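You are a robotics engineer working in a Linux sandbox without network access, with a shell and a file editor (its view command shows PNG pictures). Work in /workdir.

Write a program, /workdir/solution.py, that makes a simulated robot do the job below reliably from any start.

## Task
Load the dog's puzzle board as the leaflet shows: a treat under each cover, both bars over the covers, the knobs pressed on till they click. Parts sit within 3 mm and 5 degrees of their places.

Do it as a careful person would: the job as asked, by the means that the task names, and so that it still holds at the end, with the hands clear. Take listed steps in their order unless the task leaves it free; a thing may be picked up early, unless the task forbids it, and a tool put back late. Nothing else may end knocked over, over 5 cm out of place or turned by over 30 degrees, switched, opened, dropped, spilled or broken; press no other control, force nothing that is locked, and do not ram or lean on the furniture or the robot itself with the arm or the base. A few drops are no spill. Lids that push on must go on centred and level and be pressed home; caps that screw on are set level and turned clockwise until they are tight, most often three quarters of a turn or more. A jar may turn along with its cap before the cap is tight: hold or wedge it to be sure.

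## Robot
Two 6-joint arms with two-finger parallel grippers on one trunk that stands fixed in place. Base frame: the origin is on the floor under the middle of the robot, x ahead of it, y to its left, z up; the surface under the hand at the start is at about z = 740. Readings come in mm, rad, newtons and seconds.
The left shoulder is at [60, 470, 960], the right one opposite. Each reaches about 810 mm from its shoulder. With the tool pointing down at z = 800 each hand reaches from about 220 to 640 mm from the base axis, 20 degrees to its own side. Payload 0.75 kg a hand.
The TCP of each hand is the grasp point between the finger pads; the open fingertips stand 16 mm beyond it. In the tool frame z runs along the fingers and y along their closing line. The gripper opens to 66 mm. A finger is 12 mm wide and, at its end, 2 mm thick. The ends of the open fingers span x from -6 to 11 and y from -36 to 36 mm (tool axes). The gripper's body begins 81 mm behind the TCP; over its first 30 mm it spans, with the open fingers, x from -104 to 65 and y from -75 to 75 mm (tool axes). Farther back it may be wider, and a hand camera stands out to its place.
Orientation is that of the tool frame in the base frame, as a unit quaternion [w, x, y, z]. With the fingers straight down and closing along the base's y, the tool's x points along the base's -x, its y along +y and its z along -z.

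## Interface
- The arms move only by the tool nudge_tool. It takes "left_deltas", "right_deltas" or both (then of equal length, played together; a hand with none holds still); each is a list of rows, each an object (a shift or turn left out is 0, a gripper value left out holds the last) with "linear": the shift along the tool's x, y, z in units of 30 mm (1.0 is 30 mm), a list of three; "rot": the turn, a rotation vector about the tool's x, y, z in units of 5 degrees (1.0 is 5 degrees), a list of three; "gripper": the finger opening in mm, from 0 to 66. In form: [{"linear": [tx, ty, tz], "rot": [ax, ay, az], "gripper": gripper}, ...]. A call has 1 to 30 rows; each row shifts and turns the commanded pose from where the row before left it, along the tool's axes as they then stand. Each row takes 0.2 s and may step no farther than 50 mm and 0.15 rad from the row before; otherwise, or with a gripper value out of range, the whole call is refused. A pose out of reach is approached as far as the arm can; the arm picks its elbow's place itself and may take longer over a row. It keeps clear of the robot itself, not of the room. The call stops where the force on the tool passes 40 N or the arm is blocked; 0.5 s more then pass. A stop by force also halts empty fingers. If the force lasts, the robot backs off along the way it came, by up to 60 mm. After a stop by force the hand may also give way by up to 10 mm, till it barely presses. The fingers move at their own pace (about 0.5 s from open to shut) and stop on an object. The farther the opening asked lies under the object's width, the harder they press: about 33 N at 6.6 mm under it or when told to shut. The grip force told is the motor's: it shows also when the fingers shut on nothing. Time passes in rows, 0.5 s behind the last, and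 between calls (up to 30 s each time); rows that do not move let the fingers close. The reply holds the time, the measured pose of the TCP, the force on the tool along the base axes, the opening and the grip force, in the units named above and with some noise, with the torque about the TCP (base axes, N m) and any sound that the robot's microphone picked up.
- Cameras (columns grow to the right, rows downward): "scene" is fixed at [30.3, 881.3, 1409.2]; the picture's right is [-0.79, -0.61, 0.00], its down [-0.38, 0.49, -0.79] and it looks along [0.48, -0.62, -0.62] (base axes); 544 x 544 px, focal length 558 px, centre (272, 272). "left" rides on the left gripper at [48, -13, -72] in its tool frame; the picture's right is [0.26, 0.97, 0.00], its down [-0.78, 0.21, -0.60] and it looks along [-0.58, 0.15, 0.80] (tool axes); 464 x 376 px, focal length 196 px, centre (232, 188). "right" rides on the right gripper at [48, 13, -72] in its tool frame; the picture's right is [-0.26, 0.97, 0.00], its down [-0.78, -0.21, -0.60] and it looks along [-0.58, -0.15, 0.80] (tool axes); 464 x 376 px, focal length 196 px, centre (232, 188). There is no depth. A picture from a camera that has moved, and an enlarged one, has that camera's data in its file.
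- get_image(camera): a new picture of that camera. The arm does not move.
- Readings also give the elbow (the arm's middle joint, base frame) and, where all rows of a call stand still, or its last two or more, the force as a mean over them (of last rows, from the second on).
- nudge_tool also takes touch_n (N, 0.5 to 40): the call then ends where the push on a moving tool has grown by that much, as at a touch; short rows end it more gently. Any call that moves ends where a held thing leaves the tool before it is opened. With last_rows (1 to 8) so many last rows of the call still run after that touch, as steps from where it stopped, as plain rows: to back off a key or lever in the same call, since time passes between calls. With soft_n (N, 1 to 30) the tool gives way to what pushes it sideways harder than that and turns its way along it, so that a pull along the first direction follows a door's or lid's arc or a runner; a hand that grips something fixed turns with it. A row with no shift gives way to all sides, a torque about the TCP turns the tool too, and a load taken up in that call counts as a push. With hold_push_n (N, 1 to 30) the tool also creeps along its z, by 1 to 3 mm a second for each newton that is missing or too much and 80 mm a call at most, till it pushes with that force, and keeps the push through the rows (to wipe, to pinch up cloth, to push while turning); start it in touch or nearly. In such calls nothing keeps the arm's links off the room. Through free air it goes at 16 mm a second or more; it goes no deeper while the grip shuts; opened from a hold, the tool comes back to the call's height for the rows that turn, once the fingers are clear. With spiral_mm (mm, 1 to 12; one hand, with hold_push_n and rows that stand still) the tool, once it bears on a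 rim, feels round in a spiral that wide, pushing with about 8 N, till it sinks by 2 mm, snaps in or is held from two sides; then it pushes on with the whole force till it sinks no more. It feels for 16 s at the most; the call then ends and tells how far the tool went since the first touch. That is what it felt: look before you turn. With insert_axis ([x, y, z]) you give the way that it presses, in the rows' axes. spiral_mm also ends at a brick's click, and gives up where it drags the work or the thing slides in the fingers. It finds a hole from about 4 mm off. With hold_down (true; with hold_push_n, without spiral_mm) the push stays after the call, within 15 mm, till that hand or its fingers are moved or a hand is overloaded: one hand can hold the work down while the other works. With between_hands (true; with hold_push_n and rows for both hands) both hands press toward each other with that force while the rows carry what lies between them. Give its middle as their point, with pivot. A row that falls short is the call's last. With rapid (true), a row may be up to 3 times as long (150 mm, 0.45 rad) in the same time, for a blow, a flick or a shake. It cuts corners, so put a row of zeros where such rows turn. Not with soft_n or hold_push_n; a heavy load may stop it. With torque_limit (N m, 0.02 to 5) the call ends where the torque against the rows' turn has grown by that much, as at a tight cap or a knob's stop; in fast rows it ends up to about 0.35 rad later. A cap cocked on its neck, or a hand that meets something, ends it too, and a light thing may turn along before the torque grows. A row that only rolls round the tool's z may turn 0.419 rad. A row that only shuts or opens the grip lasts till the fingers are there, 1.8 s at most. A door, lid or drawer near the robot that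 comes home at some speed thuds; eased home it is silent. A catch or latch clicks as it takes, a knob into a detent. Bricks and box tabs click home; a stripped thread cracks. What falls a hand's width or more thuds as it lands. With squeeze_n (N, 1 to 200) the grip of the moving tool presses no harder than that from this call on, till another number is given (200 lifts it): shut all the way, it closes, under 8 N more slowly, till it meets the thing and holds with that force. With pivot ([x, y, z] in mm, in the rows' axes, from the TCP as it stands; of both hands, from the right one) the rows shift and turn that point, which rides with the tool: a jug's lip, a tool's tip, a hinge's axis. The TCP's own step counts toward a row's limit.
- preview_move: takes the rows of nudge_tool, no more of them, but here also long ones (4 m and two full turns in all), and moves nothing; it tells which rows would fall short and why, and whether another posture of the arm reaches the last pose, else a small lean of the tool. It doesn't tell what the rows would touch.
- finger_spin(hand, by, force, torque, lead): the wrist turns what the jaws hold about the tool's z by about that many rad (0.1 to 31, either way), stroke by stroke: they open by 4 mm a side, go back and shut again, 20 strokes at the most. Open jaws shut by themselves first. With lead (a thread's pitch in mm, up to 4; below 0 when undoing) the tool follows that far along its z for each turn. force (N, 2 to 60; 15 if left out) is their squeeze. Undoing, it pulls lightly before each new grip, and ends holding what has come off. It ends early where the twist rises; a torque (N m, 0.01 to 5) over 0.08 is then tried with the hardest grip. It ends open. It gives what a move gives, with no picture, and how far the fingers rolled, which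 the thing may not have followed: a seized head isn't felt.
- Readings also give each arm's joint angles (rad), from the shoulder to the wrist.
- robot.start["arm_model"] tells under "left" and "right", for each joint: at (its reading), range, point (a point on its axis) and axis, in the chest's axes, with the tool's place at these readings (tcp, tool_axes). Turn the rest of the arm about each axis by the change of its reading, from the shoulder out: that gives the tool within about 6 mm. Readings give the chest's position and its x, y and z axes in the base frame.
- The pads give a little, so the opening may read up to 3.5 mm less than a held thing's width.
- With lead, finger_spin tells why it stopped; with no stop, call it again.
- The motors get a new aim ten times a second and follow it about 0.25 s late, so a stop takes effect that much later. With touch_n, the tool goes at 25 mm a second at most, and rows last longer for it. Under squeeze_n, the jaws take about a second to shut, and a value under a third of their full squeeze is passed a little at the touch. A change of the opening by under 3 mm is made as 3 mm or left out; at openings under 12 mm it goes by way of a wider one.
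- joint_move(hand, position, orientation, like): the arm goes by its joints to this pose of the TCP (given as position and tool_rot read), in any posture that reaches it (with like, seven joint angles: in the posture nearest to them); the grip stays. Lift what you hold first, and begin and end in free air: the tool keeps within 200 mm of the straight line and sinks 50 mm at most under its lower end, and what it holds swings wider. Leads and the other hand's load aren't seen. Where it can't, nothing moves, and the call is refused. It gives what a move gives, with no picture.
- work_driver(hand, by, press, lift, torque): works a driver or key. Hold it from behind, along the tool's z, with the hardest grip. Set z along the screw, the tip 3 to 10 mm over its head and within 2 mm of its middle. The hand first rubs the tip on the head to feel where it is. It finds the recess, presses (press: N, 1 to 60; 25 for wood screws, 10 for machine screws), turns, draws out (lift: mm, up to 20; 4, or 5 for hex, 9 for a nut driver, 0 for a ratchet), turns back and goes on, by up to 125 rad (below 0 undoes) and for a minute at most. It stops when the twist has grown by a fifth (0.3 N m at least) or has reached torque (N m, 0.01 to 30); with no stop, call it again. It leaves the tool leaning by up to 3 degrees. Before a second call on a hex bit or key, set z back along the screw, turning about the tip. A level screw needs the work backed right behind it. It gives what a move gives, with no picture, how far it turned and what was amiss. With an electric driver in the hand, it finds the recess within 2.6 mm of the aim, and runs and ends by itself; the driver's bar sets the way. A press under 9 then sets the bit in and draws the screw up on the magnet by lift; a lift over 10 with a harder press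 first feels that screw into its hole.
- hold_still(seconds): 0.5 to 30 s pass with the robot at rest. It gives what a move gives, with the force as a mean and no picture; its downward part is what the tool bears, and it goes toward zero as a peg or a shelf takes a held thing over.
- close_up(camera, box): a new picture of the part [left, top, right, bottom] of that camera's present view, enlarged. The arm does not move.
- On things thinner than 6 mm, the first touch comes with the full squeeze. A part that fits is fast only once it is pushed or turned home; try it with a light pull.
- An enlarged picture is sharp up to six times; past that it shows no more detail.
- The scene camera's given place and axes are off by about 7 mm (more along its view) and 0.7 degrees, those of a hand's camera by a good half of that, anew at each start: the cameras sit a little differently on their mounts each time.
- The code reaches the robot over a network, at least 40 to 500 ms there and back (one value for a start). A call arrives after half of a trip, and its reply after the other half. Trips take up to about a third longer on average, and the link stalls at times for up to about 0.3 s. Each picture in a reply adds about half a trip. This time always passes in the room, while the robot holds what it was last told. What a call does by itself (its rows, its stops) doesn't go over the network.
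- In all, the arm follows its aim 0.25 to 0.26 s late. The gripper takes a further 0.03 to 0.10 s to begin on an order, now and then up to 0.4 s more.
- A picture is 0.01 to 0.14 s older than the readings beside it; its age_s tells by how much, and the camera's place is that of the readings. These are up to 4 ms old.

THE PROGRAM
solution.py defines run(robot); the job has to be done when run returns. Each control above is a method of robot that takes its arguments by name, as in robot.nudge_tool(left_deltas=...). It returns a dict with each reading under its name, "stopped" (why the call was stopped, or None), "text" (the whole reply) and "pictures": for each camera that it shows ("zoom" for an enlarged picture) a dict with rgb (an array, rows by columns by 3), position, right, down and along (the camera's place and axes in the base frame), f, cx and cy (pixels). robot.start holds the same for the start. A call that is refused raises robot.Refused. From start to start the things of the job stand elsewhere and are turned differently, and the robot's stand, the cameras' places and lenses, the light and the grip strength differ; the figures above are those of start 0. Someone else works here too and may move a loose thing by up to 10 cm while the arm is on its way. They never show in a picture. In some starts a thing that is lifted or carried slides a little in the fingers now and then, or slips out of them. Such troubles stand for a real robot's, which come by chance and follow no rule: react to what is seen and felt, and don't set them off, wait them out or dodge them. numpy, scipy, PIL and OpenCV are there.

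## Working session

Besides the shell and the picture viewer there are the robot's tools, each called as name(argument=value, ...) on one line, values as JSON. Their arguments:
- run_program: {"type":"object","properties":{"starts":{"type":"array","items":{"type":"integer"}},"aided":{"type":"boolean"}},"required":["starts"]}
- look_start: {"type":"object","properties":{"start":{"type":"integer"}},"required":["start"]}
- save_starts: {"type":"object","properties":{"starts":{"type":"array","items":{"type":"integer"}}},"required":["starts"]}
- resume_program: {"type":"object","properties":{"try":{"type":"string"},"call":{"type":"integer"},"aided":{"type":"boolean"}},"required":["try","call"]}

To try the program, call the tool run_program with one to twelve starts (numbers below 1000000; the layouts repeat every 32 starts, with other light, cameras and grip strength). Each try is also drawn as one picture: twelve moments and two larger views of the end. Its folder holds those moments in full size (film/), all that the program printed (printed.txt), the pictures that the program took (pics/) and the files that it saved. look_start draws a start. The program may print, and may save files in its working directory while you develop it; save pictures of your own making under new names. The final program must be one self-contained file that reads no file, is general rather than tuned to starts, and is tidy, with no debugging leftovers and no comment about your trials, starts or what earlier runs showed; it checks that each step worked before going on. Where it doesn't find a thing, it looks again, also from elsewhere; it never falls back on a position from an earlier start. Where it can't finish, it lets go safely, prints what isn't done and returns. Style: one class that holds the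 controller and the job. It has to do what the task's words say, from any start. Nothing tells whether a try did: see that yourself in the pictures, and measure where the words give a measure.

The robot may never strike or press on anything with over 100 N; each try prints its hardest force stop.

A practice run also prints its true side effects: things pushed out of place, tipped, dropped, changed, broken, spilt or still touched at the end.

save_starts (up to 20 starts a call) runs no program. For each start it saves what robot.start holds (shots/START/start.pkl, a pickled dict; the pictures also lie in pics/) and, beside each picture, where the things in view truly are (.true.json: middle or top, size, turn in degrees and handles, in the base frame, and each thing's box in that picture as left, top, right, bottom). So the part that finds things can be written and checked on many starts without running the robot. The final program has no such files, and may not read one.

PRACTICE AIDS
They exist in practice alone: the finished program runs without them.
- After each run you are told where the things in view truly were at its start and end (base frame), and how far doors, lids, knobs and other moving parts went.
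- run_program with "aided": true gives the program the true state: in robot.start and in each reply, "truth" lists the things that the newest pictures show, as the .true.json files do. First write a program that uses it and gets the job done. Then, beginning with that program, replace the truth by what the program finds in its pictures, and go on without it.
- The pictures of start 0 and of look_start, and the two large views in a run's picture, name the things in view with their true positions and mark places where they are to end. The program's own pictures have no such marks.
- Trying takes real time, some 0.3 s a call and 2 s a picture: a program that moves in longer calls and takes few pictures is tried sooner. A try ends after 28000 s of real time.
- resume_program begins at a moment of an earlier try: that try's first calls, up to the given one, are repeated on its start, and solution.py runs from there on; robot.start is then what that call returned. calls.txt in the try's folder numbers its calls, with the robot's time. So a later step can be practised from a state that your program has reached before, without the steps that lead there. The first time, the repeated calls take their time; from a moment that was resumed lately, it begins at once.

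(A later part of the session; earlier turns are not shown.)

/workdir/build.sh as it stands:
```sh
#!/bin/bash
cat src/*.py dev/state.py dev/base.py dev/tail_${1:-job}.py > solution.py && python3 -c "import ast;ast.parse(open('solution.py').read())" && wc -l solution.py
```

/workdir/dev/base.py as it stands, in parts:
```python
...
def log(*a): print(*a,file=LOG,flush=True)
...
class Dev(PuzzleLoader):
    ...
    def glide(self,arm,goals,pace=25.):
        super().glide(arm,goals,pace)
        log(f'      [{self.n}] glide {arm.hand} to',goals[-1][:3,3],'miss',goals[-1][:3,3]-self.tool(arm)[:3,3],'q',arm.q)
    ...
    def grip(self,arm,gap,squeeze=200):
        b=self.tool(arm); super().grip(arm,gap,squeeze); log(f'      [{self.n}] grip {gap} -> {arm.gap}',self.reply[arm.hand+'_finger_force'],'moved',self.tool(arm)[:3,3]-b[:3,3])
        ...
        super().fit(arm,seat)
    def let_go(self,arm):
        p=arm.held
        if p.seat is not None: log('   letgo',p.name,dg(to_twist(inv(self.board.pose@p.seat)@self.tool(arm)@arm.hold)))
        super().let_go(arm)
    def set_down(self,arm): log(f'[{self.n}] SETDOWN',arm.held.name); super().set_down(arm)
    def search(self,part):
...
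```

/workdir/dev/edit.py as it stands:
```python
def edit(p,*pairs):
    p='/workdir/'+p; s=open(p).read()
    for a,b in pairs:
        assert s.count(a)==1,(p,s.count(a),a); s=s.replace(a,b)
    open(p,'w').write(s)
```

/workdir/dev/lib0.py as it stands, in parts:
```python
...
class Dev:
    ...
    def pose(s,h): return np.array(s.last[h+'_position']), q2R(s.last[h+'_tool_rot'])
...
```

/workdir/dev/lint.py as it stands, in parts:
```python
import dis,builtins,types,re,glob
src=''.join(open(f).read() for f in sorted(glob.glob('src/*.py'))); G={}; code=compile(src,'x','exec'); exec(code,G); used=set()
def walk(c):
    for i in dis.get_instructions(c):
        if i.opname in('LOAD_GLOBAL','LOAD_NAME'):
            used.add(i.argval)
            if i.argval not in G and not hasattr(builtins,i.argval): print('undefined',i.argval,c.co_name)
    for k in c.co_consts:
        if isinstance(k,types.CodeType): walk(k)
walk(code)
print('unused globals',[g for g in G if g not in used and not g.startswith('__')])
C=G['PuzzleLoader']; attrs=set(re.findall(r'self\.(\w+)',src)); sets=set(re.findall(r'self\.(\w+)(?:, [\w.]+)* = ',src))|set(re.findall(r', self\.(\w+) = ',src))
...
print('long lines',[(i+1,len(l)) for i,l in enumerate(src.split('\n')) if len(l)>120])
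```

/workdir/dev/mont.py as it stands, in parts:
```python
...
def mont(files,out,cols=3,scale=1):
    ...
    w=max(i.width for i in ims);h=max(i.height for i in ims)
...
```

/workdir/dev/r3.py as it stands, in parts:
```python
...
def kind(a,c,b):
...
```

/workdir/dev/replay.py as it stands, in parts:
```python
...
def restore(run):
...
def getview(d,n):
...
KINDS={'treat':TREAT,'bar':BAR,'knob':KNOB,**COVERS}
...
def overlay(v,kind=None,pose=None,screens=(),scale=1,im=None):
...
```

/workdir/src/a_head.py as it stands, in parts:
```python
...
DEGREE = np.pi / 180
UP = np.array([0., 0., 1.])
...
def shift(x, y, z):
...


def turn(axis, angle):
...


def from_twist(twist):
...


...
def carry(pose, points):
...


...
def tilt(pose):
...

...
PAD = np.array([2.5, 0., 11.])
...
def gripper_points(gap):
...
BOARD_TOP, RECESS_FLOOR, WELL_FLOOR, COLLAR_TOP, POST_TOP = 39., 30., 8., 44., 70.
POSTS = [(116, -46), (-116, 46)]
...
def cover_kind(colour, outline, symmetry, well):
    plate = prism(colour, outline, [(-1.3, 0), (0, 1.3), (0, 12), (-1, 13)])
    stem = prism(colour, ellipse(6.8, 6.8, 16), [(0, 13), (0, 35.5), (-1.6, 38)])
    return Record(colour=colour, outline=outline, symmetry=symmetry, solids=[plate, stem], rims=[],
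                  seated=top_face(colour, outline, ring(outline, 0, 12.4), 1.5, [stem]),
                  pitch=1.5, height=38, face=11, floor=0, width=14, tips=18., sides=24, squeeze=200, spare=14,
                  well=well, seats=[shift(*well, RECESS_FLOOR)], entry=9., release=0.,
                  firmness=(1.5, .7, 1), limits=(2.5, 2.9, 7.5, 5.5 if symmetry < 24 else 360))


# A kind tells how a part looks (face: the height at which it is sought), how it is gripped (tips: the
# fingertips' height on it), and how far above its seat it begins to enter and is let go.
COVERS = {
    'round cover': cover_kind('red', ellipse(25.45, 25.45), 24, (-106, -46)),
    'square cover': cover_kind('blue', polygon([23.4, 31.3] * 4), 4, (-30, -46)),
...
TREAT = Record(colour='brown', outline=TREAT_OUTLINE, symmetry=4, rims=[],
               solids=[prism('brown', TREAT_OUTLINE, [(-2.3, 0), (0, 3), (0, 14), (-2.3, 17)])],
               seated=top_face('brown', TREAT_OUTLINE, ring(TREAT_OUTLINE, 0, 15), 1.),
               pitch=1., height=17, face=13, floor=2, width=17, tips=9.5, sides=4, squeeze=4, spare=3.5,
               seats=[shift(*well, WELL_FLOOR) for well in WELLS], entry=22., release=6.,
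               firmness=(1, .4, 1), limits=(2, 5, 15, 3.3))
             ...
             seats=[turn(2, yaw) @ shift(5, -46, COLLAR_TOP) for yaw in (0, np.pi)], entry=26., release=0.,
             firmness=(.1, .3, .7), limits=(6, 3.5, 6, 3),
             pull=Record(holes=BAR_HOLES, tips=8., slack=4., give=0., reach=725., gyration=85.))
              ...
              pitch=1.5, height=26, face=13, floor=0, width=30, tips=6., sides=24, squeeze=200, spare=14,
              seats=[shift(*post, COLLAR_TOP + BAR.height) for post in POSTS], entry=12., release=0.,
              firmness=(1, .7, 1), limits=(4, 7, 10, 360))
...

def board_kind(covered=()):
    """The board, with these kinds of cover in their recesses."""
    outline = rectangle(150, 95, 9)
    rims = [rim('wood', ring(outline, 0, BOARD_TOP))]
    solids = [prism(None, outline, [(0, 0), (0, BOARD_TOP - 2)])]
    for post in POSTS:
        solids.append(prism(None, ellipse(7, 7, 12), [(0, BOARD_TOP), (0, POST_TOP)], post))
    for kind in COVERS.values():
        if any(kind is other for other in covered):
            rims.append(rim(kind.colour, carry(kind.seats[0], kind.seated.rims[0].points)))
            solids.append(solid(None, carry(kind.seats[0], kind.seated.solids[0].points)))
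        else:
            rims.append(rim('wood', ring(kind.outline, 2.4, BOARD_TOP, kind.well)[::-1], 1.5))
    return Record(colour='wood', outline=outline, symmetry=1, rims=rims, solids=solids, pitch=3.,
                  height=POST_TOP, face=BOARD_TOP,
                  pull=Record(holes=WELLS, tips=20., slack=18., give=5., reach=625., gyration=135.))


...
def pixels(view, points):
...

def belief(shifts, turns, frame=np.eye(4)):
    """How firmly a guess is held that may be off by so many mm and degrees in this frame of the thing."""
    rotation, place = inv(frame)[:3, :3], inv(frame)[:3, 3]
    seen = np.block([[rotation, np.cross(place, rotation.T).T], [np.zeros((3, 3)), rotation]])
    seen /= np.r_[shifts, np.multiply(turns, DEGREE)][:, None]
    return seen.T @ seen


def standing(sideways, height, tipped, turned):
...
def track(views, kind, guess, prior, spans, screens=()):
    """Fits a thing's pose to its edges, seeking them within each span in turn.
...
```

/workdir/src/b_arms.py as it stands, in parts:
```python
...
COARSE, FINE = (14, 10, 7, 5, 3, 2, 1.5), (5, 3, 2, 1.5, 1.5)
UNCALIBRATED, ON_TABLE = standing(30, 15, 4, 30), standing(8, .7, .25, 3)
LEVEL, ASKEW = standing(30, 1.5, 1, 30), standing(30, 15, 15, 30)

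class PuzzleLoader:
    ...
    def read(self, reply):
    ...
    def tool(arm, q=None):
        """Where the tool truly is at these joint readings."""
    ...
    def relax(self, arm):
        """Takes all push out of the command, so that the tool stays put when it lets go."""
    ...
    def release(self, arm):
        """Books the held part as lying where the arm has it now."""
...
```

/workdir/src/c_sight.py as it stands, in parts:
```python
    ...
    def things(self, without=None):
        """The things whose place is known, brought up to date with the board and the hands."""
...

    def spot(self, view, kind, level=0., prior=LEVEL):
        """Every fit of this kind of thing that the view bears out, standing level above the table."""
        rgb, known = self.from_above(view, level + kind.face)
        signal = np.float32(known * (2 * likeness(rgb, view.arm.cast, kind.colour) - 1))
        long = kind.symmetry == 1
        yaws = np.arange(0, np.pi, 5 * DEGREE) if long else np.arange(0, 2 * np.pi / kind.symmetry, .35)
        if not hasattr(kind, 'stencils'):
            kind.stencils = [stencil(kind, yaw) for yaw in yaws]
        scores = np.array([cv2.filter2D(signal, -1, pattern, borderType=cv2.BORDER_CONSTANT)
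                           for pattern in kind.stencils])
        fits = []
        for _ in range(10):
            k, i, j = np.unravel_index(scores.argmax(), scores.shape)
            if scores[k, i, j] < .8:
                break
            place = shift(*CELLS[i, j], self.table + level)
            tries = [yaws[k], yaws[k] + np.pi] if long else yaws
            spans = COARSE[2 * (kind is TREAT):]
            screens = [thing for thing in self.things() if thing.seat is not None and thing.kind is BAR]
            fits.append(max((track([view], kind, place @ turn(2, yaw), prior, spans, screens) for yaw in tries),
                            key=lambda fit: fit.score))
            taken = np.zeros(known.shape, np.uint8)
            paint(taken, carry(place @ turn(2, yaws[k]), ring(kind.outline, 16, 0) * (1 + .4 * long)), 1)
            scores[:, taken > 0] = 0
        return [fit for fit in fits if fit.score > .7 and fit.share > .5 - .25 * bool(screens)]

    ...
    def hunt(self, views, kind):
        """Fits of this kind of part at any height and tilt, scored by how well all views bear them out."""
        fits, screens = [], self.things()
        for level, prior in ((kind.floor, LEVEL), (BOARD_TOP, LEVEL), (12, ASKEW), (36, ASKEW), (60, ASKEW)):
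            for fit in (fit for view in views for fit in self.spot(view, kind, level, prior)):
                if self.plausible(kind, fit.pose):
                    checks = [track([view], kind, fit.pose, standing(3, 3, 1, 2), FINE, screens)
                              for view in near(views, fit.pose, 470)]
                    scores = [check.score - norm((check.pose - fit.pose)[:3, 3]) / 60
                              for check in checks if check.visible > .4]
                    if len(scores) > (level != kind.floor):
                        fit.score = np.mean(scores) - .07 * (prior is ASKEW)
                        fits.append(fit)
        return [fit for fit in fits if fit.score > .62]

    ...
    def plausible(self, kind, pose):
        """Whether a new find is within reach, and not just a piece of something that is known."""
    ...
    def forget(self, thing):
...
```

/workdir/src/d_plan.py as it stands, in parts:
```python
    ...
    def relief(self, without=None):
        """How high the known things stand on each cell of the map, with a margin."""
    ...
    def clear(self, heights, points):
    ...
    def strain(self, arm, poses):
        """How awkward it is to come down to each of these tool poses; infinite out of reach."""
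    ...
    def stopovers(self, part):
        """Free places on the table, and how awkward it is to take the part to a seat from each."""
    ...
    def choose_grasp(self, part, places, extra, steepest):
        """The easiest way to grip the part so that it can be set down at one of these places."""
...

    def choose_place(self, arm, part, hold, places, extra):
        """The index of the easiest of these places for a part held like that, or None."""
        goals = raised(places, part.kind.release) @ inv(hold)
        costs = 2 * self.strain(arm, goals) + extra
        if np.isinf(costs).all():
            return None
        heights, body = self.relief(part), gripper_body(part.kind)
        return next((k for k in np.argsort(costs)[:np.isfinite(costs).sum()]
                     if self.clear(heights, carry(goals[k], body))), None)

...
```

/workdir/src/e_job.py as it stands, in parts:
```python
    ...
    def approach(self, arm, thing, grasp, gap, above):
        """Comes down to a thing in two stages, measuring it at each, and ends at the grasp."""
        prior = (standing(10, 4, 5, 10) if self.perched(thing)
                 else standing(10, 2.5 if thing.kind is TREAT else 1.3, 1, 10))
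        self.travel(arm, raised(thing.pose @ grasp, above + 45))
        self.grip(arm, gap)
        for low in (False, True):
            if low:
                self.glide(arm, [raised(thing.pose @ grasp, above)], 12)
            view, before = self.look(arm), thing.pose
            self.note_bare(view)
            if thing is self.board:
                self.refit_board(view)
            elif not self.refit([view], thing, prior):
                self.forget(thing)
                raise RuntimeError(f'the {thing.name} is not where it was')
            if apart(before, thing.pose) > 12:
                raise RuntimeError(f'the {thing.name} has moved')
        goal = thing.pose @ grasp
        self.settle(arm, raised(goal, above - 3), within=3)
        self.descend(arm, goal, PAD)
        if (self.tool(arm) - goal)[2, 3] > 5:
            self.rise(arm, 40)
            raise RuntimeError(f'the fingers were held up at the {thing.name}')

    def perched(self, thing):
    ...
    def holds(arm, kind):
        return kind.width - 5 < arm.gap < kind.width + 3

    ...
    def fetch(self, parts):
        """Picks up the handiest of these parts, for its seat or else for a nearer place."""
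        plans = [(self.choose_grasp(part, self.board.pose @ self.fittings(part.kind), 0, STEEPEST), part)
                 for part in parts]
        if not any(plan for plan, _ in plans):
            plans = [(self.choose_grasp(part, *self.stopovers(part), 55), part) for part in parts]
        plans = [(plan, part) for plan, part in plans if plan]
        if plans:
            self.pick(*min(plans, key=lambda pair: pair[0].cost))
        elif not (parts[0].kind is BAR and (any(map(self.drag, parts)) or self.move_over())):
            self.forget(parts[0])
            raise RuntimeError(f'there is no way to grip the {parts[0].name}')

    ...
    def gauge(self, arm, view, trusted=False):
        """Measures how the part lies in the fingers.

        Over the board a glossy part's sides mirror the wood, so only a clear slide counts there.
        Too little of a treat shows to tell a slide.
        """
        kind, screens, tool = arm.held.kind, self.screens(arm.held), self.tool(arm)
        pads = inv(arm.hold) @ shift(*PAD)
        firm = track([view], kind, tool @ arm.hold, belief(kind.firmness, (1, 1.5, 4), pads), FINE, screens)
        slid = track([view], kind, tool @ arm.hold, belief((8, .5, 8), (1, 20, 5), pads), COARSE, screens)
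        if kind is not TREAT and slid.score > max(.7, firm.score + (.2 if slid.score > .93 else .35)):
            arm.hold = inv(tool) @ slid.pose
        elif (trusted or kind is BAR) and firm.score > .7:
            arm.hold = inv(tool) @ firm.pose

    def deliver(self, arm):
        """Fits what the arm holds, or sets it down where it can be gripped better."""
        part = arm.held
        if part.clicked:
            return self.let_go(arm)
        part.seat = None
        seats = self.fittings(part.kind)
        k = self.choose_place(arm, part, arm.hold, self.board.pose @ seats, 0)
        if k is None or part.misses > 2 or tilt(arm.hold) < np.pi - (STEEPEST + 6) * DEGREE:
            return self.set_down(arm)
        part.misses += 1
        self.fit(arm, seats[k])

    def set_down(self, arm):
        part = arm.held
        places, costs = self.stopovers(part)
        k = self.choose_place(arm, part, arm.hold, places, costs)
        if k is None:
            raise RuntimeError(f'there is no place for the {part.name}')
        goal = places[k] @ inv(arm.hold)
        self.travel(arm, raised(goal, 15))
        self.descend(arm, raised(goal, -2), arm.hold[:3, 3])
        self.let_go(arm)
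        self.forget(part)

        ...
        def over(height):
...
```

View /workdir/tmp/a.png

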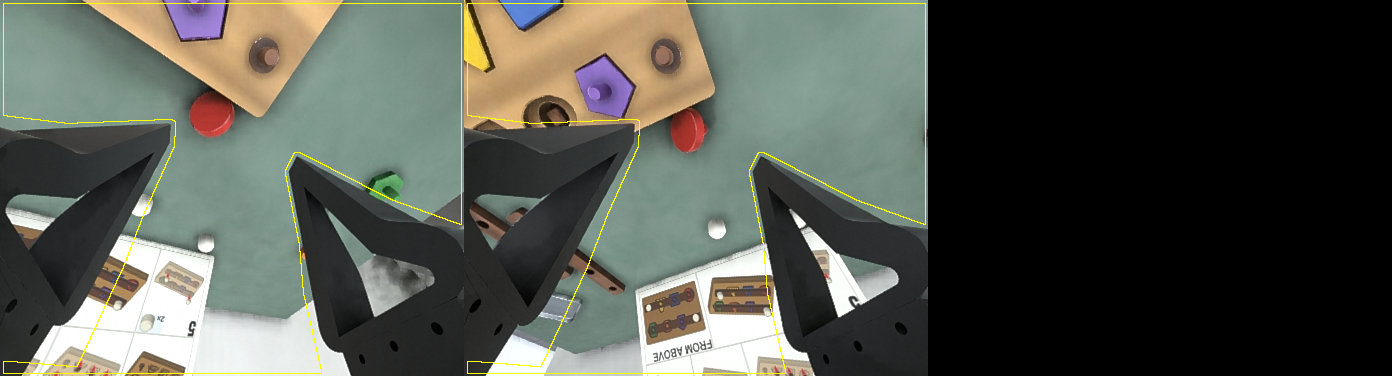

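```bash
cd /workdir && rm -rf old/src_032 && cp -r src old/src_032 && python3 - <<'E'
exec(open('dev/edit.py').read())
edit('src/a_head.py',
("""# A kind tells how a part looks (face: the height at which it is sought), how it is gripped (tips: the
# fingertips' height on it), and how far above its seat it begins to enter and is let go.
""","""# A kind tells how a part looks (face: the height at which it is sought), how it is gripped (tips: the
# fingertips' height on it), how far above its seat it begins to enter and is let go, and at which
# tilts it may lie after a fall.
"""),
("well=well, seats=[shift(*well, RECESS_FLOOR)], entry=9., release=0.,","well=well, seats=[shift(*well, RECESS_FLOOR)], entry=9., release=0., falls=(90, 128),"),
("entry=22., release=6.,","entry=22., release=6., falls=(),"),
("firmness=(.1, .3, .7), limits=(6, 3.5, 6, 3),","falls=(), firmness=(.1, .3, .7), limits=(6, 3.5, 6, 3),"),
("for post in POSTS], entry=12., release=0.,","for post in POSTS], entry=12., release=0., falls=(90,),"),
("""def board_kind(covered=()):""",'''def resting(kind, pose):
    """The part, turned like that, as it touches the table with its middle above the origin."""
    points = carry(pose, np.vstack([body.points for body in kind.solids]))
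    low, high = points.min(0), points.max(0)
    return shift(*-(low + high)[:2] / 2, -low[2]) @ pose


def toppled(kind):
    """The poses in which a part may lie that has fallen over."""
    sides = kind.outline[:len(kind.outline) // kind.symmetry]
    return [turn(2, yaw * DEGREE) @ resting(kind, turn(1, fall * DEGREE) @ turn(2, -np.arctan2(y, x)))
            for fall in kind.falls for x, y, _ in sides[::(len(sides) + 1) // 2] for yaw in range(0, 360, 45)]


def board_kind(covered=()):'''))
edit('src/c_sight.py',
('''    def spot(self, view, kind, level=0., prior=LEVEL):
        """Every fit of this kind of thing that the view bears out, standing level above the table."""''',
'''    def spot(self, view, kind, level=0., prior=LEVEL, fallen=False):
        """Every fit of this kind of thing that the view bears out, so far above the table."""'''),
("""            tries = [yaws[k], yaws[k] + np.pi] if long else yaws
""","""            tries = toppled(kind) if fallen else turn(2, yaws[k] + [0, np.pi] if long else yaws)
"""),
("""track([view], kind, place @ turn(2, yaw), prior, spans, screens) for yaw in tries),""","""track([view], kind, guess, prior, spans, screens) for guess in place @ tries),"""),
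("""        for level, prior in ((kind.floor, LEVEL), (BOARD_TOP, LEVEL), (12, ASKEW), (36, ASKEW), (60, ASKEW)):
            for fit in (fit for view in views for fit in self.spot(view, kind, level, prior)):
""","""        ways = [(kind.floor, LEVEL, False), (BOARD_TOP, LEVEL, False)]
        ways += [(level, ASKEW, False) for level in (12, 36, 60)]
        ways += [(level, ASKEW, True) for level in (0, BOARD_TOP) if kind.falls]
        for level, prior, fallen in ways:
            for fit in (fit for view in views for fit in self.spot(view, kind, level, prior, fallen)):
"""),
("if len(scores) > (level != kind.floor):","if len(scores) > (fallen or level != kind.floor):"))
E
cat > tmp/h10.py <<'E'
exec(open('dev/replay.py').read())
import time
d,L=restore(sys.argv[1]); kind=KINDS[sys.argv[2]]; ims=[]
for r in sys.argv[3:]:
    a,b=map(int,r.split('-')); V=[getview(d,n) for n in d.V if a<=n<=b]
    t=time.time(); F=sorted(d.hunt(V,kind),key=lambda f:-f.score-.2*min(f.share,1))
    print([v.n for v in V],round(time.time()-t,1),'s')
    for f in F[:5]: print('  ',carry(f.pose,[0,0,kind.height/2]),'tilt',round(tilt(f.pose)/DEGREE),'dir',round(np.arctan2(*f.pose[1::-1,2])/DEGREE),round(f.score,2),round(f.share,2))
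    if F:
        for v in V[:3]:
            im=overlay(v,kind,F[0].pose,d.things(),4); c=np.int32(pixels(v,F[0].pose[:3,3])*4); c=np.clip(c,160,np.array(im.shape[1::-1])-160); ims.append(im[c[1]-160:c[1]+160,c[0]-160:c[0]+160])
mont(ims,'tmp/a.png',4)
E
python3 tmp/h10.py 028_start5 'round cover' 414-421 436-443 444-451 464-470 484-491 598-604 605-610
```

```text
[416, 418, 420] 4.3 s
   [449.59  99.57 756.99] tilt 131 dir 52 0.9 1.3
   [449.6   99.53 756.87] tilt 131 dir 52 0.9 1.3
   [438.07  84.52 772.07] tilt 48 dir -128 0.7 0.94
   [437.95  84.94 773.5 ] tilt 49 dir -128 0.7 0.95
   [438.16  84.25 770.98] tilt 48 dir -128 0.69 0.94
[439, 441, 443] 4.0 s
   [449.73  99.38 756.32] tilt 131 dir 52 0.9 1.26
   [449.73  99.46 756.59] tilt 130 dir 52 0.9 1.26
   [450.03  98.25 756.64] tilt 131 dir 46 0.89 1.13
   [450.58  97.85 754.94] tilt 133 dir 42 0.83 1.12
[445, 447, 449] 4.0 s
   [449.18  99.59 758.58] tilt 130 dir 51 0.89 1.18
   [449.24  99.56 758.33] tilt 130 dir 51 0.89 1.19
   [449.69 100.2  758.35] tilt 130 dir 52 0.89 1.34
   [449.73 100.13 758.26] tilt 130 dir 52 0.89 1.33
   [449.42  98.92 759.  ] tilt 130 dir 51 0.89 1.07
[466, 468, 470] 4.3 s
   [449.47  99.26 757.07] tilt 131 dir 52 0.84 1.14
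   [449.55  99.17 756.82] tilt 131 dir 51 0.84 1.12
   [449.87  97.87 759.47] tilt 129 dir 47 0.83 1.07
   [449.77  97.74 760.75] tilt 128 dir 47 0.82 1.07
[487, 489, 491] 4.4 s
   [450.14  99.98 759.62] tilt 130 dir 52 0.86 1.21
   [449.81  99.23 757.05] tilt 130 dir 49 0.85 1.1
   [449.82  99.21 757.29] tilt 130 dir 49 0.85 1.11
   [450.1   99.87 759.04] tilt 130 dir 52 0.85 1.18
   [450.31  97.73 759.45] tilt 129 dir 43 0.81 1.07
[600, 602, 604] 4.6 s
   [449.59  99.49 758.84] tilt 130 dir 51 0.87 1.06
   [450.2   99.57 757.93] tilt 130 dir 52 0.87 1.19
   [450.06  98.01 757.1 ] tilt 131 dir 46 0.87 1.13
   [450.17  99.46 757.46] tilt 131 dir 52 0.87 1.2
   [450.16  97.93 756.88] tilt 131 dir 45 0.86 1.13
[606, 608, 610] 4.2 s
   [449.5   99.25 757.92] tilt 131 dir 50 0.87 1.04
   [449.43  99.3  758.22] tilt 131 dir 51 0.86 1.04
   [449.75  99.61 757.6 ] tilt 131 dir 52 0.86 1.2
   [449.76  99.62 757.46] tilt 130 dir 52 0.85 1.2
   [449.28  98.23 760.82] tilt 129 dir 50 0.85 1.11
```

```bash
cd /workdir && python3 - <<'E'
exec(open('dev/edit.py').read())
edit('src/d_plan.py',
('''    def choose_place(self, arm, part, hold, places, extra):''','''    def choose_pinch(self, part):
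        """The easiest way to grip a part that has fallen over by the faces at its upper edge, or None."""
        kind, heights = part.kind, self.relief(part)
        plate = kind.solids[0].points
        ways = turn(2, np.arange(0, 360, 10) * DEGREE)
        reaches = (kind.outline[:, 2:] / (kind.outline[:, :2] @ ways[:, :2, 0].T).clip(1e-3)).min(0)
        grasps = ways @ shift(reaches - 8, 0, plate[:, 2].max() / 2) @ turn(1, -np.pi / 2)
        grasps = np.vstack([grasps @ turn(2, roll) @ shift(*-PAD) for roll in (-np.pi / 2, np.pi / 2)])
        plans = [Record(arm=arm, grasp=grasp, gap=kind.width + 18, cost=cost + 9 * (part.pose @ grasp)[2, 2] + 9)
                 for arm in self.arms for grasp, cost in zip(grasps, self.strain(arm, part.pose @ grasps))
                 if np.isfinite(cost) and self.clear(heights, carry(part.pose @ grasp, gripper_points(kind.width + 18)))]
        return min(plans, key=lambda plan: plan.cost + self.dice.random() * part.grasps, default=None)

    def choose_place(self, arm, part, hold, places, extra):'''))
edit('src/e_job.py',
("return kind.width - 5 < arm.gap < kind.width + 3","return kind.width - 6 < arm.gap < kind.width + 3"),
("""            plans = [(self.choose_grasp(part, *self.stopovers(part), 55), part) for part in parts]
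""","""            plans = [(self.choose_pinch(part) if part.kind.falls and tilt(part.pose) > 70 * DEGREE
                      else self.choose_grasp(part, *self.stopovers(part), 55), part) for part in parts]
"""),
("""        places, costs = self.stopovers(part)
        k = self.choose_place(arm, part, arm.hold, places, costs)
""","""        places, costs = self.stopovers(part)
        pinched = tilt(arm.hold) < 110 * DEGREE
        if pinched:  # it is put down on its far edge, and drops onto its underside
            places = places @ resting(part.kind, from_twist(np.r_[0, 0, 0, .6 * np.cross(UP, arm.hold[2, :3])]))
        k = self.choose_place(arm, part, arm.hold, places, costs)
"""),
("""        self.let_go(arm)
        self.forget(part)

    def let_go(self, arm):
        self.relax(arm)
        kind = self.release(arm).kind
        self.grip(arm, kind.width + kind.spare)
""","""        self.let_go(arm, pinched)
        self.forget(part)

    def let_go(self, arm, withdraw=False):
        self.relax(arm)
        kind = self.release(arm).kind
        self.grip(arm, kind.width + kind.spare)
        if withdraw:
            self.glide(arm, [self.tool(arm) @ shift(0, 0, -35)], 6)
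"""))
edit('dev/base.py',("    def let_go(self,arm):","    def let_go(self,arm,*a):"),("        super().let_go(arm)\n","        super().let_go(arm,*a)\n"))
E
python3 dev/lint.py
cat > tmp/h11.py <<'E'
# false toppled finds in logged searches
exec(open('dev/replay.py').read())
import re
for run in sys.argv[1:]:
    d,L=restore(run); txt=open(f'runs/{run}/log.txt').read().split('\n'); marks=sorted({m[0] for m in L['marks']})
    for line in txt:
        m=re.match(r'\[(\d+)\] SEARCH (\w+ cover|knob)',line)
        if m:
            a=int(m[1]); b=next((x for x in marks if x>a),10**6); kind=KINDS[m[2]]
            V=[getview(d,n) for n in d.V if a<n<=b]
            if not V: continue
            F=sorted(d.hunt(V,kind),key=lambda f:-f.score-.2*min(f.share,1))
            U=[f for f in F if tilt(f.pose)<70*DEGREE][:1]; T=[f for f in F if tilt(f.pose)>=70*DEGREE][:1]
            print(run,a,m[2],len(V),*[f'{k}: {f.pose[:3,3].round()} t{tilt(f.pose)/DEGREE:.0f} {f.score:.2f} {f.share:.2f};' for k,G in (('up',U),('fallen',T)) for f in G],'<<<<' if T and F[0] is T[0] else '',flush=True)
E
(python3 tmp/h11.py 028_start0 028_start1 028_start2 028_start3 028_start4 030_start32 030_start38 030_start40 030_start66 > tmp/o1.txt 2>&1 &  python3 tmp/h11.py $(ls runs | grep -E "^03[12]_") > tmp/o2.txt 2>&1; wait); cat tmp/o1.txt tmp/o2.txt
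```

```text
unused globals ['PuzzleLoader']
unknown self attrs [] unused methods ['work']
long lines [(1161, 121)]
Still running in the background as job /tmp/bash_jobs.1000/9a41592fffc2 (pid 11420).
```

```bash
cd /workdir; cat /tmp/bash_jobs.1000/9a41592fffc2/rc 2>/dev/null; pgrep -af h11; cat tmp/o1.txt tmp/o2.txt | cut -c1-170
```

```text
0
028_start0 448 round cover 3 up: [390.  43. 780.] t0 0.90 1.05; fallen: [389.  41. 796.] t166 0.82 1.07; 
028_start0 536 square cover 3 up: [501. 489. 741.] t0 0.98 1.12; fallen: [503. 491. 754.] t165 0.90 1.12; 
028_start0 768 knob 3 up: [539. 157. 741.] t0 0.97 1.37; fallen: [552. 149. 738.] t79 0.67 1.33; 
028_start1 423 round cover 3 up: [346.  26. 780.] t0 0.89 1.08; fallen: [341.  27. 794.] t140 0.71 1.08; 
028_start2 492 square cover 3 up: [347.  15. 779.] t0 0.95 1.12; fallen: [348.  17. 794.] t168 0.89 1.12; 
028_start2 615 triangle cover 3 up: [ 315. -136.  739.] t0 0.94 1.02; fallen: [ 317. -135.  755.] t164 0.85 1.12; 
028_start3 354 square cover 3 up: [417. 206. 760.] t62 0.90 1.31; 
028_start3 373 square cover 3 fallen: [421. 213. 763.] t90 0.89 1.34; <<<<
028_start3 380 square cover 3 fallen: [421. 213. 763.] t89 0.89 1.30; <<<<
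028_start3 537 square cover 12 fallen: [422. 213. 761.] t90 0.87 1.31; <<<<
028_start3 564 square cover 3 fallen: [421. 213. 765.] t90 0.90 1.34; <<<<
028_start3 572 square cover 3 fallen: [421. 213. 765.] t89 0.84 1.12; <<<<
028_start3 578 square cover 12 fallen: [421. 213. 764.] t90 0.91 1.23; <<<<
028_start3 604 square cover 3 fallen: [420. 214. 764.] t90 0.86 1.37; <<<<
028_start3 611 square cover 3 fallen: [422. 213. 762.] t90 0.88 1.28; <<<<
028_start3 617 square cover 12 fallen: [422. 213. 761.] t90 0.86 1.25; <<<<
028_start3 642 square cover 3 fallen: [421. 213. 764.] t90 0.89 1.30; <<<<
028_start3 649 square cover 3 fallen: [422. 213. 762.] t91 0.88 1.34; <<<<
028_start3 655 square cover 12 fallen: [421. 213. 763.] t90 0.90 1.27; <<<<
028_start3 680 square cover 3 fallen: [421. 213. 763.] t90 0.91 1.35; <<<<
028_start3 688 square cover 3 fallen: [421. 213. 763.] t90 0.88 1.22; <<<<
028_start3 694 square cover 12 fallen: [421. 213. 763.] t89 0.91 1.21; <<<<
028_start3 719 square cover 3 fallen: [421. 213. 766.] t90 0.87 1.34; <<<<
028_start3 727 square cover 3 fallen: [423. 214. 761.] t91 0.87 1.29; <<<<
028_start3 733 square cover 12 fallen: [422. 213. 760.] t90 0.82 1.31; <<<<
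028_start3 758 square cover 3 fallen: [422. 213. 762.] t90 0.85 1.28; <<<<
028_start3 766 square cover 3 fallen: [421. 213. 766.] t90 0.87 1.36; <<<<
028_start3 772 square cover 12 fallen: [423. 213. 758.] t90 0.85 1.25; <<<<
028_start3 798 square cover 3 fallen: [421. 213. 764.] t90 0.88 1.24; <<<<
028_start3 806 square cover 3 fallen: [421. 213. 762.] t90 0.86 1.26; <<<<
028_start3 812 square cover 12 fallen: [422. 214. 760.] t89 0.84 1.19; <<<<
028_start3 837 square cover 3 fallen: [421. 213. 764.] t90 0.87 1.26; <<<<
028_start3 844 square cover 3 fallen: [422. 213. 762.] t89 0.89 1.31; <<<<
028_start3 850 square cover 12 fallen: [423. 213. 760.] t91 0.86 1.31; <<<<
028_start3 875 square cover 3 fallen: [422. 213. 762.] t90 0.90 1.32; <<<<
028_start3 883 square cover 3 fallen: [422. 213. 762.] t90 0.88 1.26; <<<<
028_start3 910 square cover 3 up: [509. 486. 740.] t0 0.99 1.12; fallen: [510. 485. 757.] t166 0.90 1.12; 
028_start3 1100 knob 3 up: [337. -68. 804.] t0 0.90 1.37; fallen: [332. -61. 801.] t90 0.63 1.00; 
028_start4 383 triangle cover 3 up: [474. 103. 741.] t0 0.95 1.11; fallen: [475. 104. 753.] t171 0.90 1.12; 
028_start4 453 oval cover 3 up: [698. 339. 742.] t1 0.86 1.05; fallen: [692. 338. 752.] t124 0.77 1.06; 
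028_start4 663 knob 3 
028_start4 671 knob 3 
028_start4 677 knob 12 up: [ 357. -395.  742.] t0 0.66 1.08; fallen: [ 354. -402.  762.] t98 0.79 1.38; <<<<
028_start4 707 knob 3 fallen: [ 355. -405.  755.] t93 0.70 1.17; <<<<
028_start4 714 knob 3 fallen: [ 355. -405.  749.] t92 0.72 1.16; <<<<
028_start4 720 knob 12 fallen: [ 354. -407.  751.] t91 0.76 1.16; <<<<
028_start4 746 knob 3 fallen: [ 356. -403.  743.] t88 0.69 1.17; <<<<
028_start4 752 knob 3 up: [ 356. -394.  742.] t0 0.63 0.98; fallen: [ 354. -404.  748.] t86 0.71 1.16; <<<<
028_start4 761 knob 3 fallen: [ 356. -404.  747.] t90 0.73 1.19; <<<<
028_start4 768 knob 3 fallen: [ 355. -405.  750.] t86 0.67 1.13; <<<<
028_start4 774 knob 12 up: [ 357. -387.  756.] t16 0.70 1.33; fallen: [ 355. -405.  756.] t92 0.82 1.19; <<<<
028_start4 803 knob 3 fallen: [ 355. -406.  754.] t93 0.70 1.14; <<<<
028_start4 810 knob 3 up: [ 356. -392.  742.] t0 0.63 1.00; fallen: [ 353. -403.  745.] t88 0.68 1.10; <<<<
028_start4 819 knob 3 fallen: [ 355. -405.  756.] t93 0.70 1.16; <<<<
028_start4 826 knob 3 fallen: [ 355. -404.  747.] t89 0.69 1.13; <<<<
028_start4 832 knob 12 up: [ 358. -394.  743.] t11 0.69 1.08; fallen: [ 355. -405.  758.] t93 0.81 1.11; <<<<
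028_start4 869 knob 3 fallen: [ 353. -409.  751.] t89 0.76 1.19; <<<<
028_start4 876 knob 3 fallen: [ 352. -409.  756.] t95 0.73 1.25; <<<<
028_start4 882 knob 12 up: [ 356. -393.  755.] t17 0.67 1.14; fallen: [ 352. -409.  759.] t94 0.83 1.27; <<<<
028_start4 912 knob 3 up: [ 355. -396.  742.] t0 0.63 0.98; fallen: [ 352. -409.  754.] t94 0.70 1.25; <<<<
028_start4 922 knob 3 up: [ 355. -396.  742.] t0 0.65 1.02; fallen: [ 352. -409.  752.] t93 0.79 1.22; <<<<
028_start4 932 knob 3 fallen: [ 353. -408.  749.] t90 0.77 1.22; <<<<
028_start4 939 knob 3 fallen: [ 353. -409.  752.] t90 0.74 1.21; <<<<
028_start4 945 knob 12 up: [ 356. -390.  758.] t25 0.65 1.27; fallen: [ 353. -408.  761.] t95 0.83 1.29; <<<<
030_start32 506 square cover 3 up: [485. 468. 741.] t0 0.99 1.12; fallen: [483. 466. 755.] t165 0.92 1.12; 
030_start66 506 triangle cover 3 up: [498. 426. 739.] t0 0.97 1.10; fallen: [496. 428. 754.] t167 0.89 1.10; 
031_start35 437 pentagon cover 3 up: [239. 486. 740.] t0 0.93 1.04; fallen: [238. 485. 755.] t160 0.76 0.62; 
031_start39 658 knob 3 up: [417. 307. 742.] t0 0.98 1.13; fallen: [609. 308. 760.] t111 0.68 1.05; 
032_start16 465 round cover 3 up: [499. 494. 741.] t0 0.97 1.12; fallen: [495. 494. 754.] t149 0.84 1.13; 
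032_start17 463 pentagon cover 3 up: [477. 376. 740.] t0 0.96 1.13; fallen: [476. 374. 751.] t169 0.89 1.13; 
032_start18 661 knob 3 up: [483. 538. 742.] t0 0.95 1.37; fallen: [495. 547. 737.] t79 0.71 1.33; 
032_start19 428 oval cover 3 up: [787. 383. 741.] t0 0.79 1.07; 
032_start19 435 oval cover 3 up: [787. 382. 741.] t0 0.84 1.23; 
032_start19 463 oval cover 3 up: [486. 298. 740.] t0 0.97 1.13; fallen: [488. 293. 754.] t144 0.68 1.13; 
032_start20 425 oval cover 3 up: [352. 312. 742.] t0 0.92 1.02; fallen: [346. 314. 756.] t132 0.76 1.13; 
032_start20 432 oval cover 3 up: [352. 313. 740.] t0 0.84 1.12; fallen: [352. 314. 757.] t166 0.80 1.13; 
032_start20 535 oval cover 6 up: [351. 312. 740.] t0 0.80 1.13; fallen: [350. 307. 755.] t142 0.64 1.12; 
032_start20 550 oval cover 3 up: [352. 313. 740.] t0 0.97 1.13; fallen: [353. 314. 760.] t156 0.83 1.12; 
032_start20 557 oval cover 3 up: [352. 312. 740.] t0 0.97 1.13; fallen: [347. 316. 761.] t139 0.75 1.07; 
032_start20 563 oval cover 12 up: [351. 311. 739.] t0 0.94 1.13; fallen: [351. 315. 751.] t152 0.71 1.12; 
032_start20 588 oval cover 3 up: [352. 313. 740.] t0 0.96 1.09; fallen: [348. 312. 767.] t148 0.69 1.11; 
032_start20 595 oval cover 3 up: [351. 312. 740.] t0 0.97 1.13; 
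032_start20 601 oval cover 12 up: [351. 312. 742.] t1 0.87 0.93; fallen: [349. 310. 752.] t140 0.69 0.94; 
032_start20 626 oval cover 3 up: [351. 312. 740.] t0 0.96 1.13; fallen: [347. 311. 764.] t145 0.78 1.06; 
032_start20 633 oval cover 3 up: [352. 312. 741.] t0 0.98 1.13; fallen: [346. 310. 764.] t133 0.72 1.13; 
032_start20 644 oval cover 3 up: [352. 312. 742.] t0 0.82 1.03; fallen: [348. 309. 756.] t138 0.67 1.02; 
032_start20 651 oval cover 3 up: [352. 312. 740.] t0 0.96 1.09; fallen: [355. 311. 755.] t157 0.88 1.08; 
032_start21 576 knob 3 up: [447. 295. 742.] t0 0.96 1.37; fallen: [460. 303. 733.] t77 0.64 1.30; 
```

```bash
cd /workdir && python3 tmp/h10.py 028_start4 'knob' 708-714 715-720 747-752 753-761 | cut -c1-120
```

```text
[710, 712, 714] 6.0 s
   [ 355.84 -392.25  754.77] tilt 93 dir 86 0.7 1.17
   [ 355.92 -392.34  754.78] tilt 93 dir 85 0.69 1.17
   [ 355.97 -390.48  749.43] tilt 85 dir 81 0.68 1.11
   [ 355.96 -389.75  746.32] tilt 86 dir 80 0.66 1.08
   [ 356.08 -392.61  751.34] tilt 98 dir 83 0.65 1.19
[716, 718, 720] 6.1 s
   [ 355.9  -391.71  748.7 ] tilt 92 dir 86 0.72 1.16
   [ 355.81 -391.69  748.63] tilt 92 dir 84 0.72 1.14
   [ 355.19 -392.82  753.13] tilt 93 dir 84 0.68 1.16
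   [ 355.48 -390.93  750.27] tilt 86 dir 80 0.67 1.16
[748, 750, 752] 6.1 s
   [ 356.64 -390.35  743.41] tilt 88 dir 85 0.69 1.17
   [ 357.2  -389.93  739.56] tilt 89 dir 85 0.66 1.17
   [ 355.83 -392.97  753.85] tilt 93 dir 83 0.65 1.16
   [ 355.68 -392.77  754.38] tilt 93 dir 82 0.65 1.17
[754, 756, 758, 761] 7.0 s
```

View /workdir/tmp/a.png

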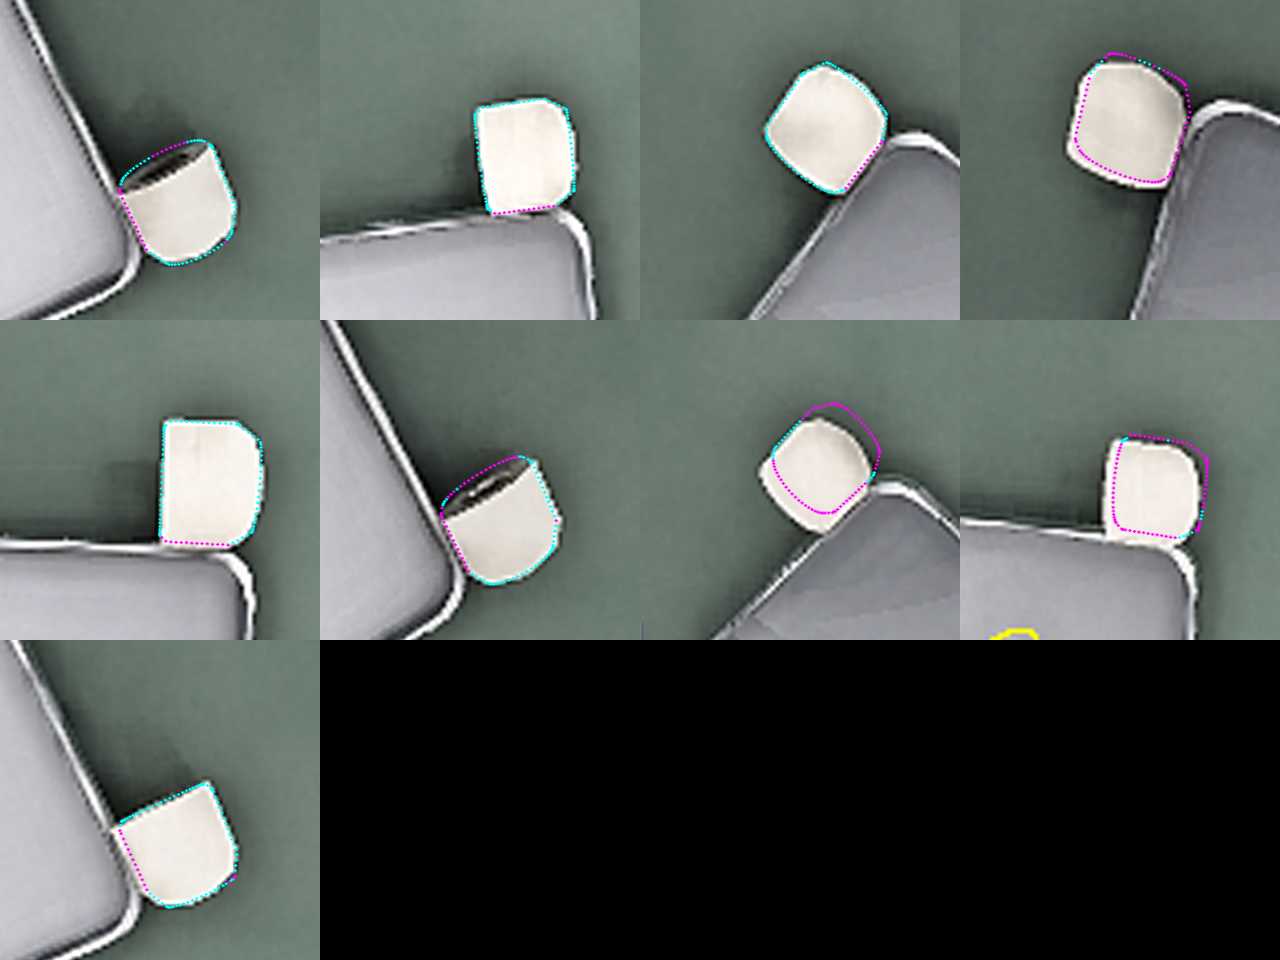

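```bash
cd /workdir && python3 - <<'E'
exec(open('dev/edit.py').read())
edit('src/a_head.py',
('''def belief(shifts, turns, frame=np.eye(4)):
    """How firmly a guess is held that may be off by so many mm and degrees in this frame of the thing."""
    rotation, place = inv(frame)[:3, :3], inv(frame)[:3, 3]
    seen = np.block([[rotation, np.cross(place, rotation.T).T], [np.zeros((3, 3)), rotation]])
    seen /= np.r_[shifts, np.multiply(turns, DEGREE)][:, None]
    return seen.T @ seen
''','''def belief(shifts, turns):
    """How firmly a guess is held that may be off by so many mm and degrees."""
    return np.diag(np.r_[shifts, np.multiply(turns, DEGREE)] ** -2.)


def reframed(prior, pose):
    """A belief in a thing's own frame, from one given in a frame in which the thing has this pose."""
    rotation, place = pose[:3, :3], pose[:3, 3]
    seen = np.block([[rotation, np.cross(place, rotation.T).T], [np.zeros((3, 3)), rotation]])
    return seen.T @ prior @ seen
'''))
edit('src/b_arms.py',("LEVEL, ASKEW = standing(30, 1.5, 1, 30), standing(30, 15, 15, 30)","LEVEL, ASKEW, FALLEN = standing(30, 1.5, 1, 30), standing(30, 15, 15, 30), standing(30, 1.5, 6, 30)"))
edit('src/c_sight.py',
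("level=0., prior=LEVEL, fallen=False):","level=0., prior=LEVEL):"),
("tries = toppled(kind) if fallen else","tries = toppled(kind) if prior is FALLEN else"),
("""            fits.append(max((track([view], kind, guess, prior, spans, screens) for guess in place @ tries),
                            key=lambda fit: fit.score))
""","""            fits.append(max((track([view], kind, place @ lie, reframed(prior, lie), spans, screens)
                             for lie in tries), key=lambda fit: fit.score))
"""),
("""        ways = [(kind.floor, LEVEL, False), (BOARD_TOP, LEVEL, False)]
        ways += [(level, ASKEW, False) for level in (12, 36, 60)]
        ways += [(level, ASKEW, True) for level in (0, BOARD_TOP) if kind.falls]
        for level, prior, fallen in ways:
            for fit in (fit for view in views for fit in self.spot(view, kind, level, prior, fallen)):
                if self.plausible(kind, fit.pose):
""","""        ways = [(kind.floor, LEVEL), (BOARD_TOP, LEVEL), (12, ASKEW), (36, ASKEW), (60, ASKEW)]
        for level, prior in ways + [(0, FALLEN), (BOARD_TOP, FALLEN)] * bool(kind.falls):
            for fit in (fit for view in views for fit in self.spot(view, kind, level, prior)):
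                if tilt(fit.pose) < 142 * DEGREE and self.plausible(kind, fit.pose):
"""),
("if len(scores) > (fallen or level != kind.floor):","if len(scores) > (prior is FALLEN or level != kind.floor):"),
(".07 * (prior is ASKEW)",".07 * (prior is not LEVEL)"))
edit('src/e_job.py',
("""        prior = (standing(10, 4, 5, 10) if self.perched(thing)
                 else standing(10, 2.5 if thing.kind is TREAT else 1.3, 1, 10))
""","""        prior = standing(10, 2.5 if thing.kind is TREAT else 1.3, 1, 10)
        if self.perched(thing):
            prior = reframed(standing(10, 4, 5, 10), shift(*-thing.pose[:3, 3]) @ thing.pose)
"""),
("""        pads = inv(arm.hold) @ shift(*PAD)
        firm = track([view], kind, tool @ arm.hold, belief(kind.firmness, (1, 1.5, 4), pads), FINE, screens)
        slid = track([view], kind, tool @ arm.hold, belief((8, .5, 8), (1, 20, 5), pads), COARSE, screens)
""","""        pose, pinch = tool @ arm.hold, shift(*-PAD) @ arm.hold
        firm = track([view], kind, pose, reframed(belief(kind.firmness, (1, 1.5, 4)), pinch), FINE, screens)
        slid = track([view], kind, pose, reframed(belief((8, .5, 8), (1, 20, 5)), pinch), COARSE, screens)
"""))
edit('src/d_plan.py',
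("""        kind, heights = part.kind, self.relief(part)
        plate = kind.solids[0].points
        ways = turn(2, np.arange(0, 360, 10) * DEGREE)
""","""        kind, heights, gap = part.kind, self.relief(part), part.kind.width + 18
        ways, middle = turn(2, np.arange(0, 360, 10) * DEGREE), kind.solids[0].points[:, 2].max() / 2
"""),
("shift(reaches - 8, 0, plate[:, 2].max() / 2)","shift(reaches - 8, 0, middle)"),
("""        plans = [Record(arm=arm, grasp=grasp, gap=kind.width + 18, cost=cost + 9 * (part.pose @ grasp)[2, 2] + 9)
                 for arm in self.arms for grasp, cost in zip(grasps, self.strain(arm, part.pose @ grasps))
                 if np.isfinite(cost) and self.clear(heights, carry(part.pose @ grasp, gripper_points(kind.width + 18)))]
""","""        tools = part.pose @ grasps
        plans = [Record(arm=arm, grasp=grasp, gap=gap, cost=cost + 9 * (1 + tool[2, 2]))
                 for arm in self.arms for grasp, tool, cost in zip(grasps, tools, self.strain(arm, tools))
                 if np.isfinite(cost) and self.clear(heights, carry(tool, gripper_points(gap)))]
"""))
E
python3 dev/lint.py; python3 tmp/h10.py 028_start4 'knob' 708-714 715-720 747-752 753-761 | cut -c1-120 | grep -A1 " s$"; python3 tmp/h10.py 028_start5 'round cover' 414-421 436-443 | grep -A1 " s$";  python3 tmp/h10.py 028_start3 'square cover' 355-361 374-380 | grep -A1 " s$"; python3 dev/resume.py 028_start5 413; ./build.sh job; tail -3 runs/028_start5/calls.txt; sed -n '410,416p' runs/028_start5/calls.txt | cut -c1-120
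```

```text
unused globals ['PuzzleLoader']
unknown self attrs [] unused methods ['work']
long lines []
[710, 712, 714] 6.3 s
   [ 355.79 -391.86  756.36] tilt 93 dir 85 0.7 1.21
--
[716, 718, 720] 5.9 s
   [ 355.71 -392.08  756.36] tilt 94 dir 87 0.66 1.19
--
[748, 750, 752] 5.8 s
   [ 355.89 -391.74  755.95] tilt 85 dir 84 0.66 1.02
--
[754, 756, 758, 761] 6.6 s
[416, 418, 420] 3.9 s
   [449.77  99.27 756.13] tilt 131 dir 51 0.9 1.06
--
[439, 441, 443] 3.7 s
   [449.7   99.45 756.57] tilt 130 dir 52 0.9 1.27
[357, 359, 361] 7.0 s
   [426.16 220.21 768.8 ] tilt 62 dir 59 0.9 1.31
--
[376, 378, 380] 7.1 s
   [431.06 229.52 763.41] tilt 90 dir 59 0.89 1.33
resume at call 413
1675 solution.py
941 2025.0 s get_image
942 2033.9 s nudge_tool
943 2035.0 s nudge_tool
410 868.7 s nudge_tool
411 869.0 s get_image
412 873.0 s nudge_tool
413 874.2 s nudge_tool
414 877.5 s nudge_tool
415 878.7 s nudge_tool
416 879.0 s get_image
```

resume_program(try="028_start5", call=413, aided=true)

```text
start 5: the program ran to its end; ended at 1591 s after 378 calls; force stops 0; side effects: none; picture: runs/033_start5/film.png
truly, at the start (base frame, mm): puzzle board middle [451.0, -32.0, 775.0], turned -76.0 degrees; dog treat middle [596.0, -439.0, 752.0], turned -52.0 degrees; dog treat middle [621.0, -480.0, 752.0], turned -71.0 degrees; dog treat middle [637.0, -414.0, 752.0], turned -55.0 degrees; dog treat middle [662.0, -455.0, 752.0], turned -44.0 degrees; dog treat middle [678.0, -389.0, 752.0], turned -64.0 degrees; dog treat middle [703.0, -430.0, 752.0], turned -49.0 degrees; round cover middle [603.0, 229.0, 759.0], turned 104.0 degrees; square cover middle [479.0, 250.0, 759.0], turned 149.0 degrees; triangle cover middle [348.0, 211.0, 759.0], turned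 164.0 degrees; hexagon cover middle [431.0, 401.0, 759.0], turned 142.0 degrees; oval cover middle [610.0, 396.0, 759.0], turned 175.0 degrees; pentagon cover middle [619.0, 487.0, 759.0], turned -84.0 degrees; lock bar middle [565.0, -235.0, 747.0], turned 0.0 degrees; lock bar middle [463.0, -294.0, 747.0], turned -179.0 degrees; lock knob middle [672.0, 176.0, 753.0], turned 10.0 degrees
truly, at the end (base frame, mm): puzzle board middle [319.0, -4.0, 775.0], turned -96.0 degrees; round cover middle [284.0, 106.0, 789.0], turned -156.0 degrees; square cover middle [276.0, 32.0, 789.0], turned 84.0 degrees; triangle cover middle [265.0, -50.0, 789.0], turned 144.0 degrees; hexagon cover middle [353.0, -115.0, 789.0], turned 24.0 degrees; oval cover middle [361.0, -38.0, 789.0], turned 86.0 degrees; pentagon cover middle [370.0, 34.0, 789.0], turned -168.0 degrees; lock bar middle [363.0, -4.0, 790.0], turned 83.0 degrees; lock bar middle [272.0, -3.0, 790.0], turned -96.0 degrees; lock knob middle [260.0, -114.0, 811.0], turned 23.0 degrees; lock knob middle [377.0, 107.0, 811.0], turned 5.0 degrees
Setback: the fingers were held up at the round cover.
Setback: the round cover has moved.
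Setback: the fingers were held up at the round cover.
Setback: the round cover has moved.
Setback: the fingers were held up at the round cover.
Setback: the fingers were held up at the round cover.
Setback: the fingers were held up at the round cover.
Setback: the knob does not sit right.
The puzzle board is loaded.
cpu 19 t 1591.0 fitted 16
```

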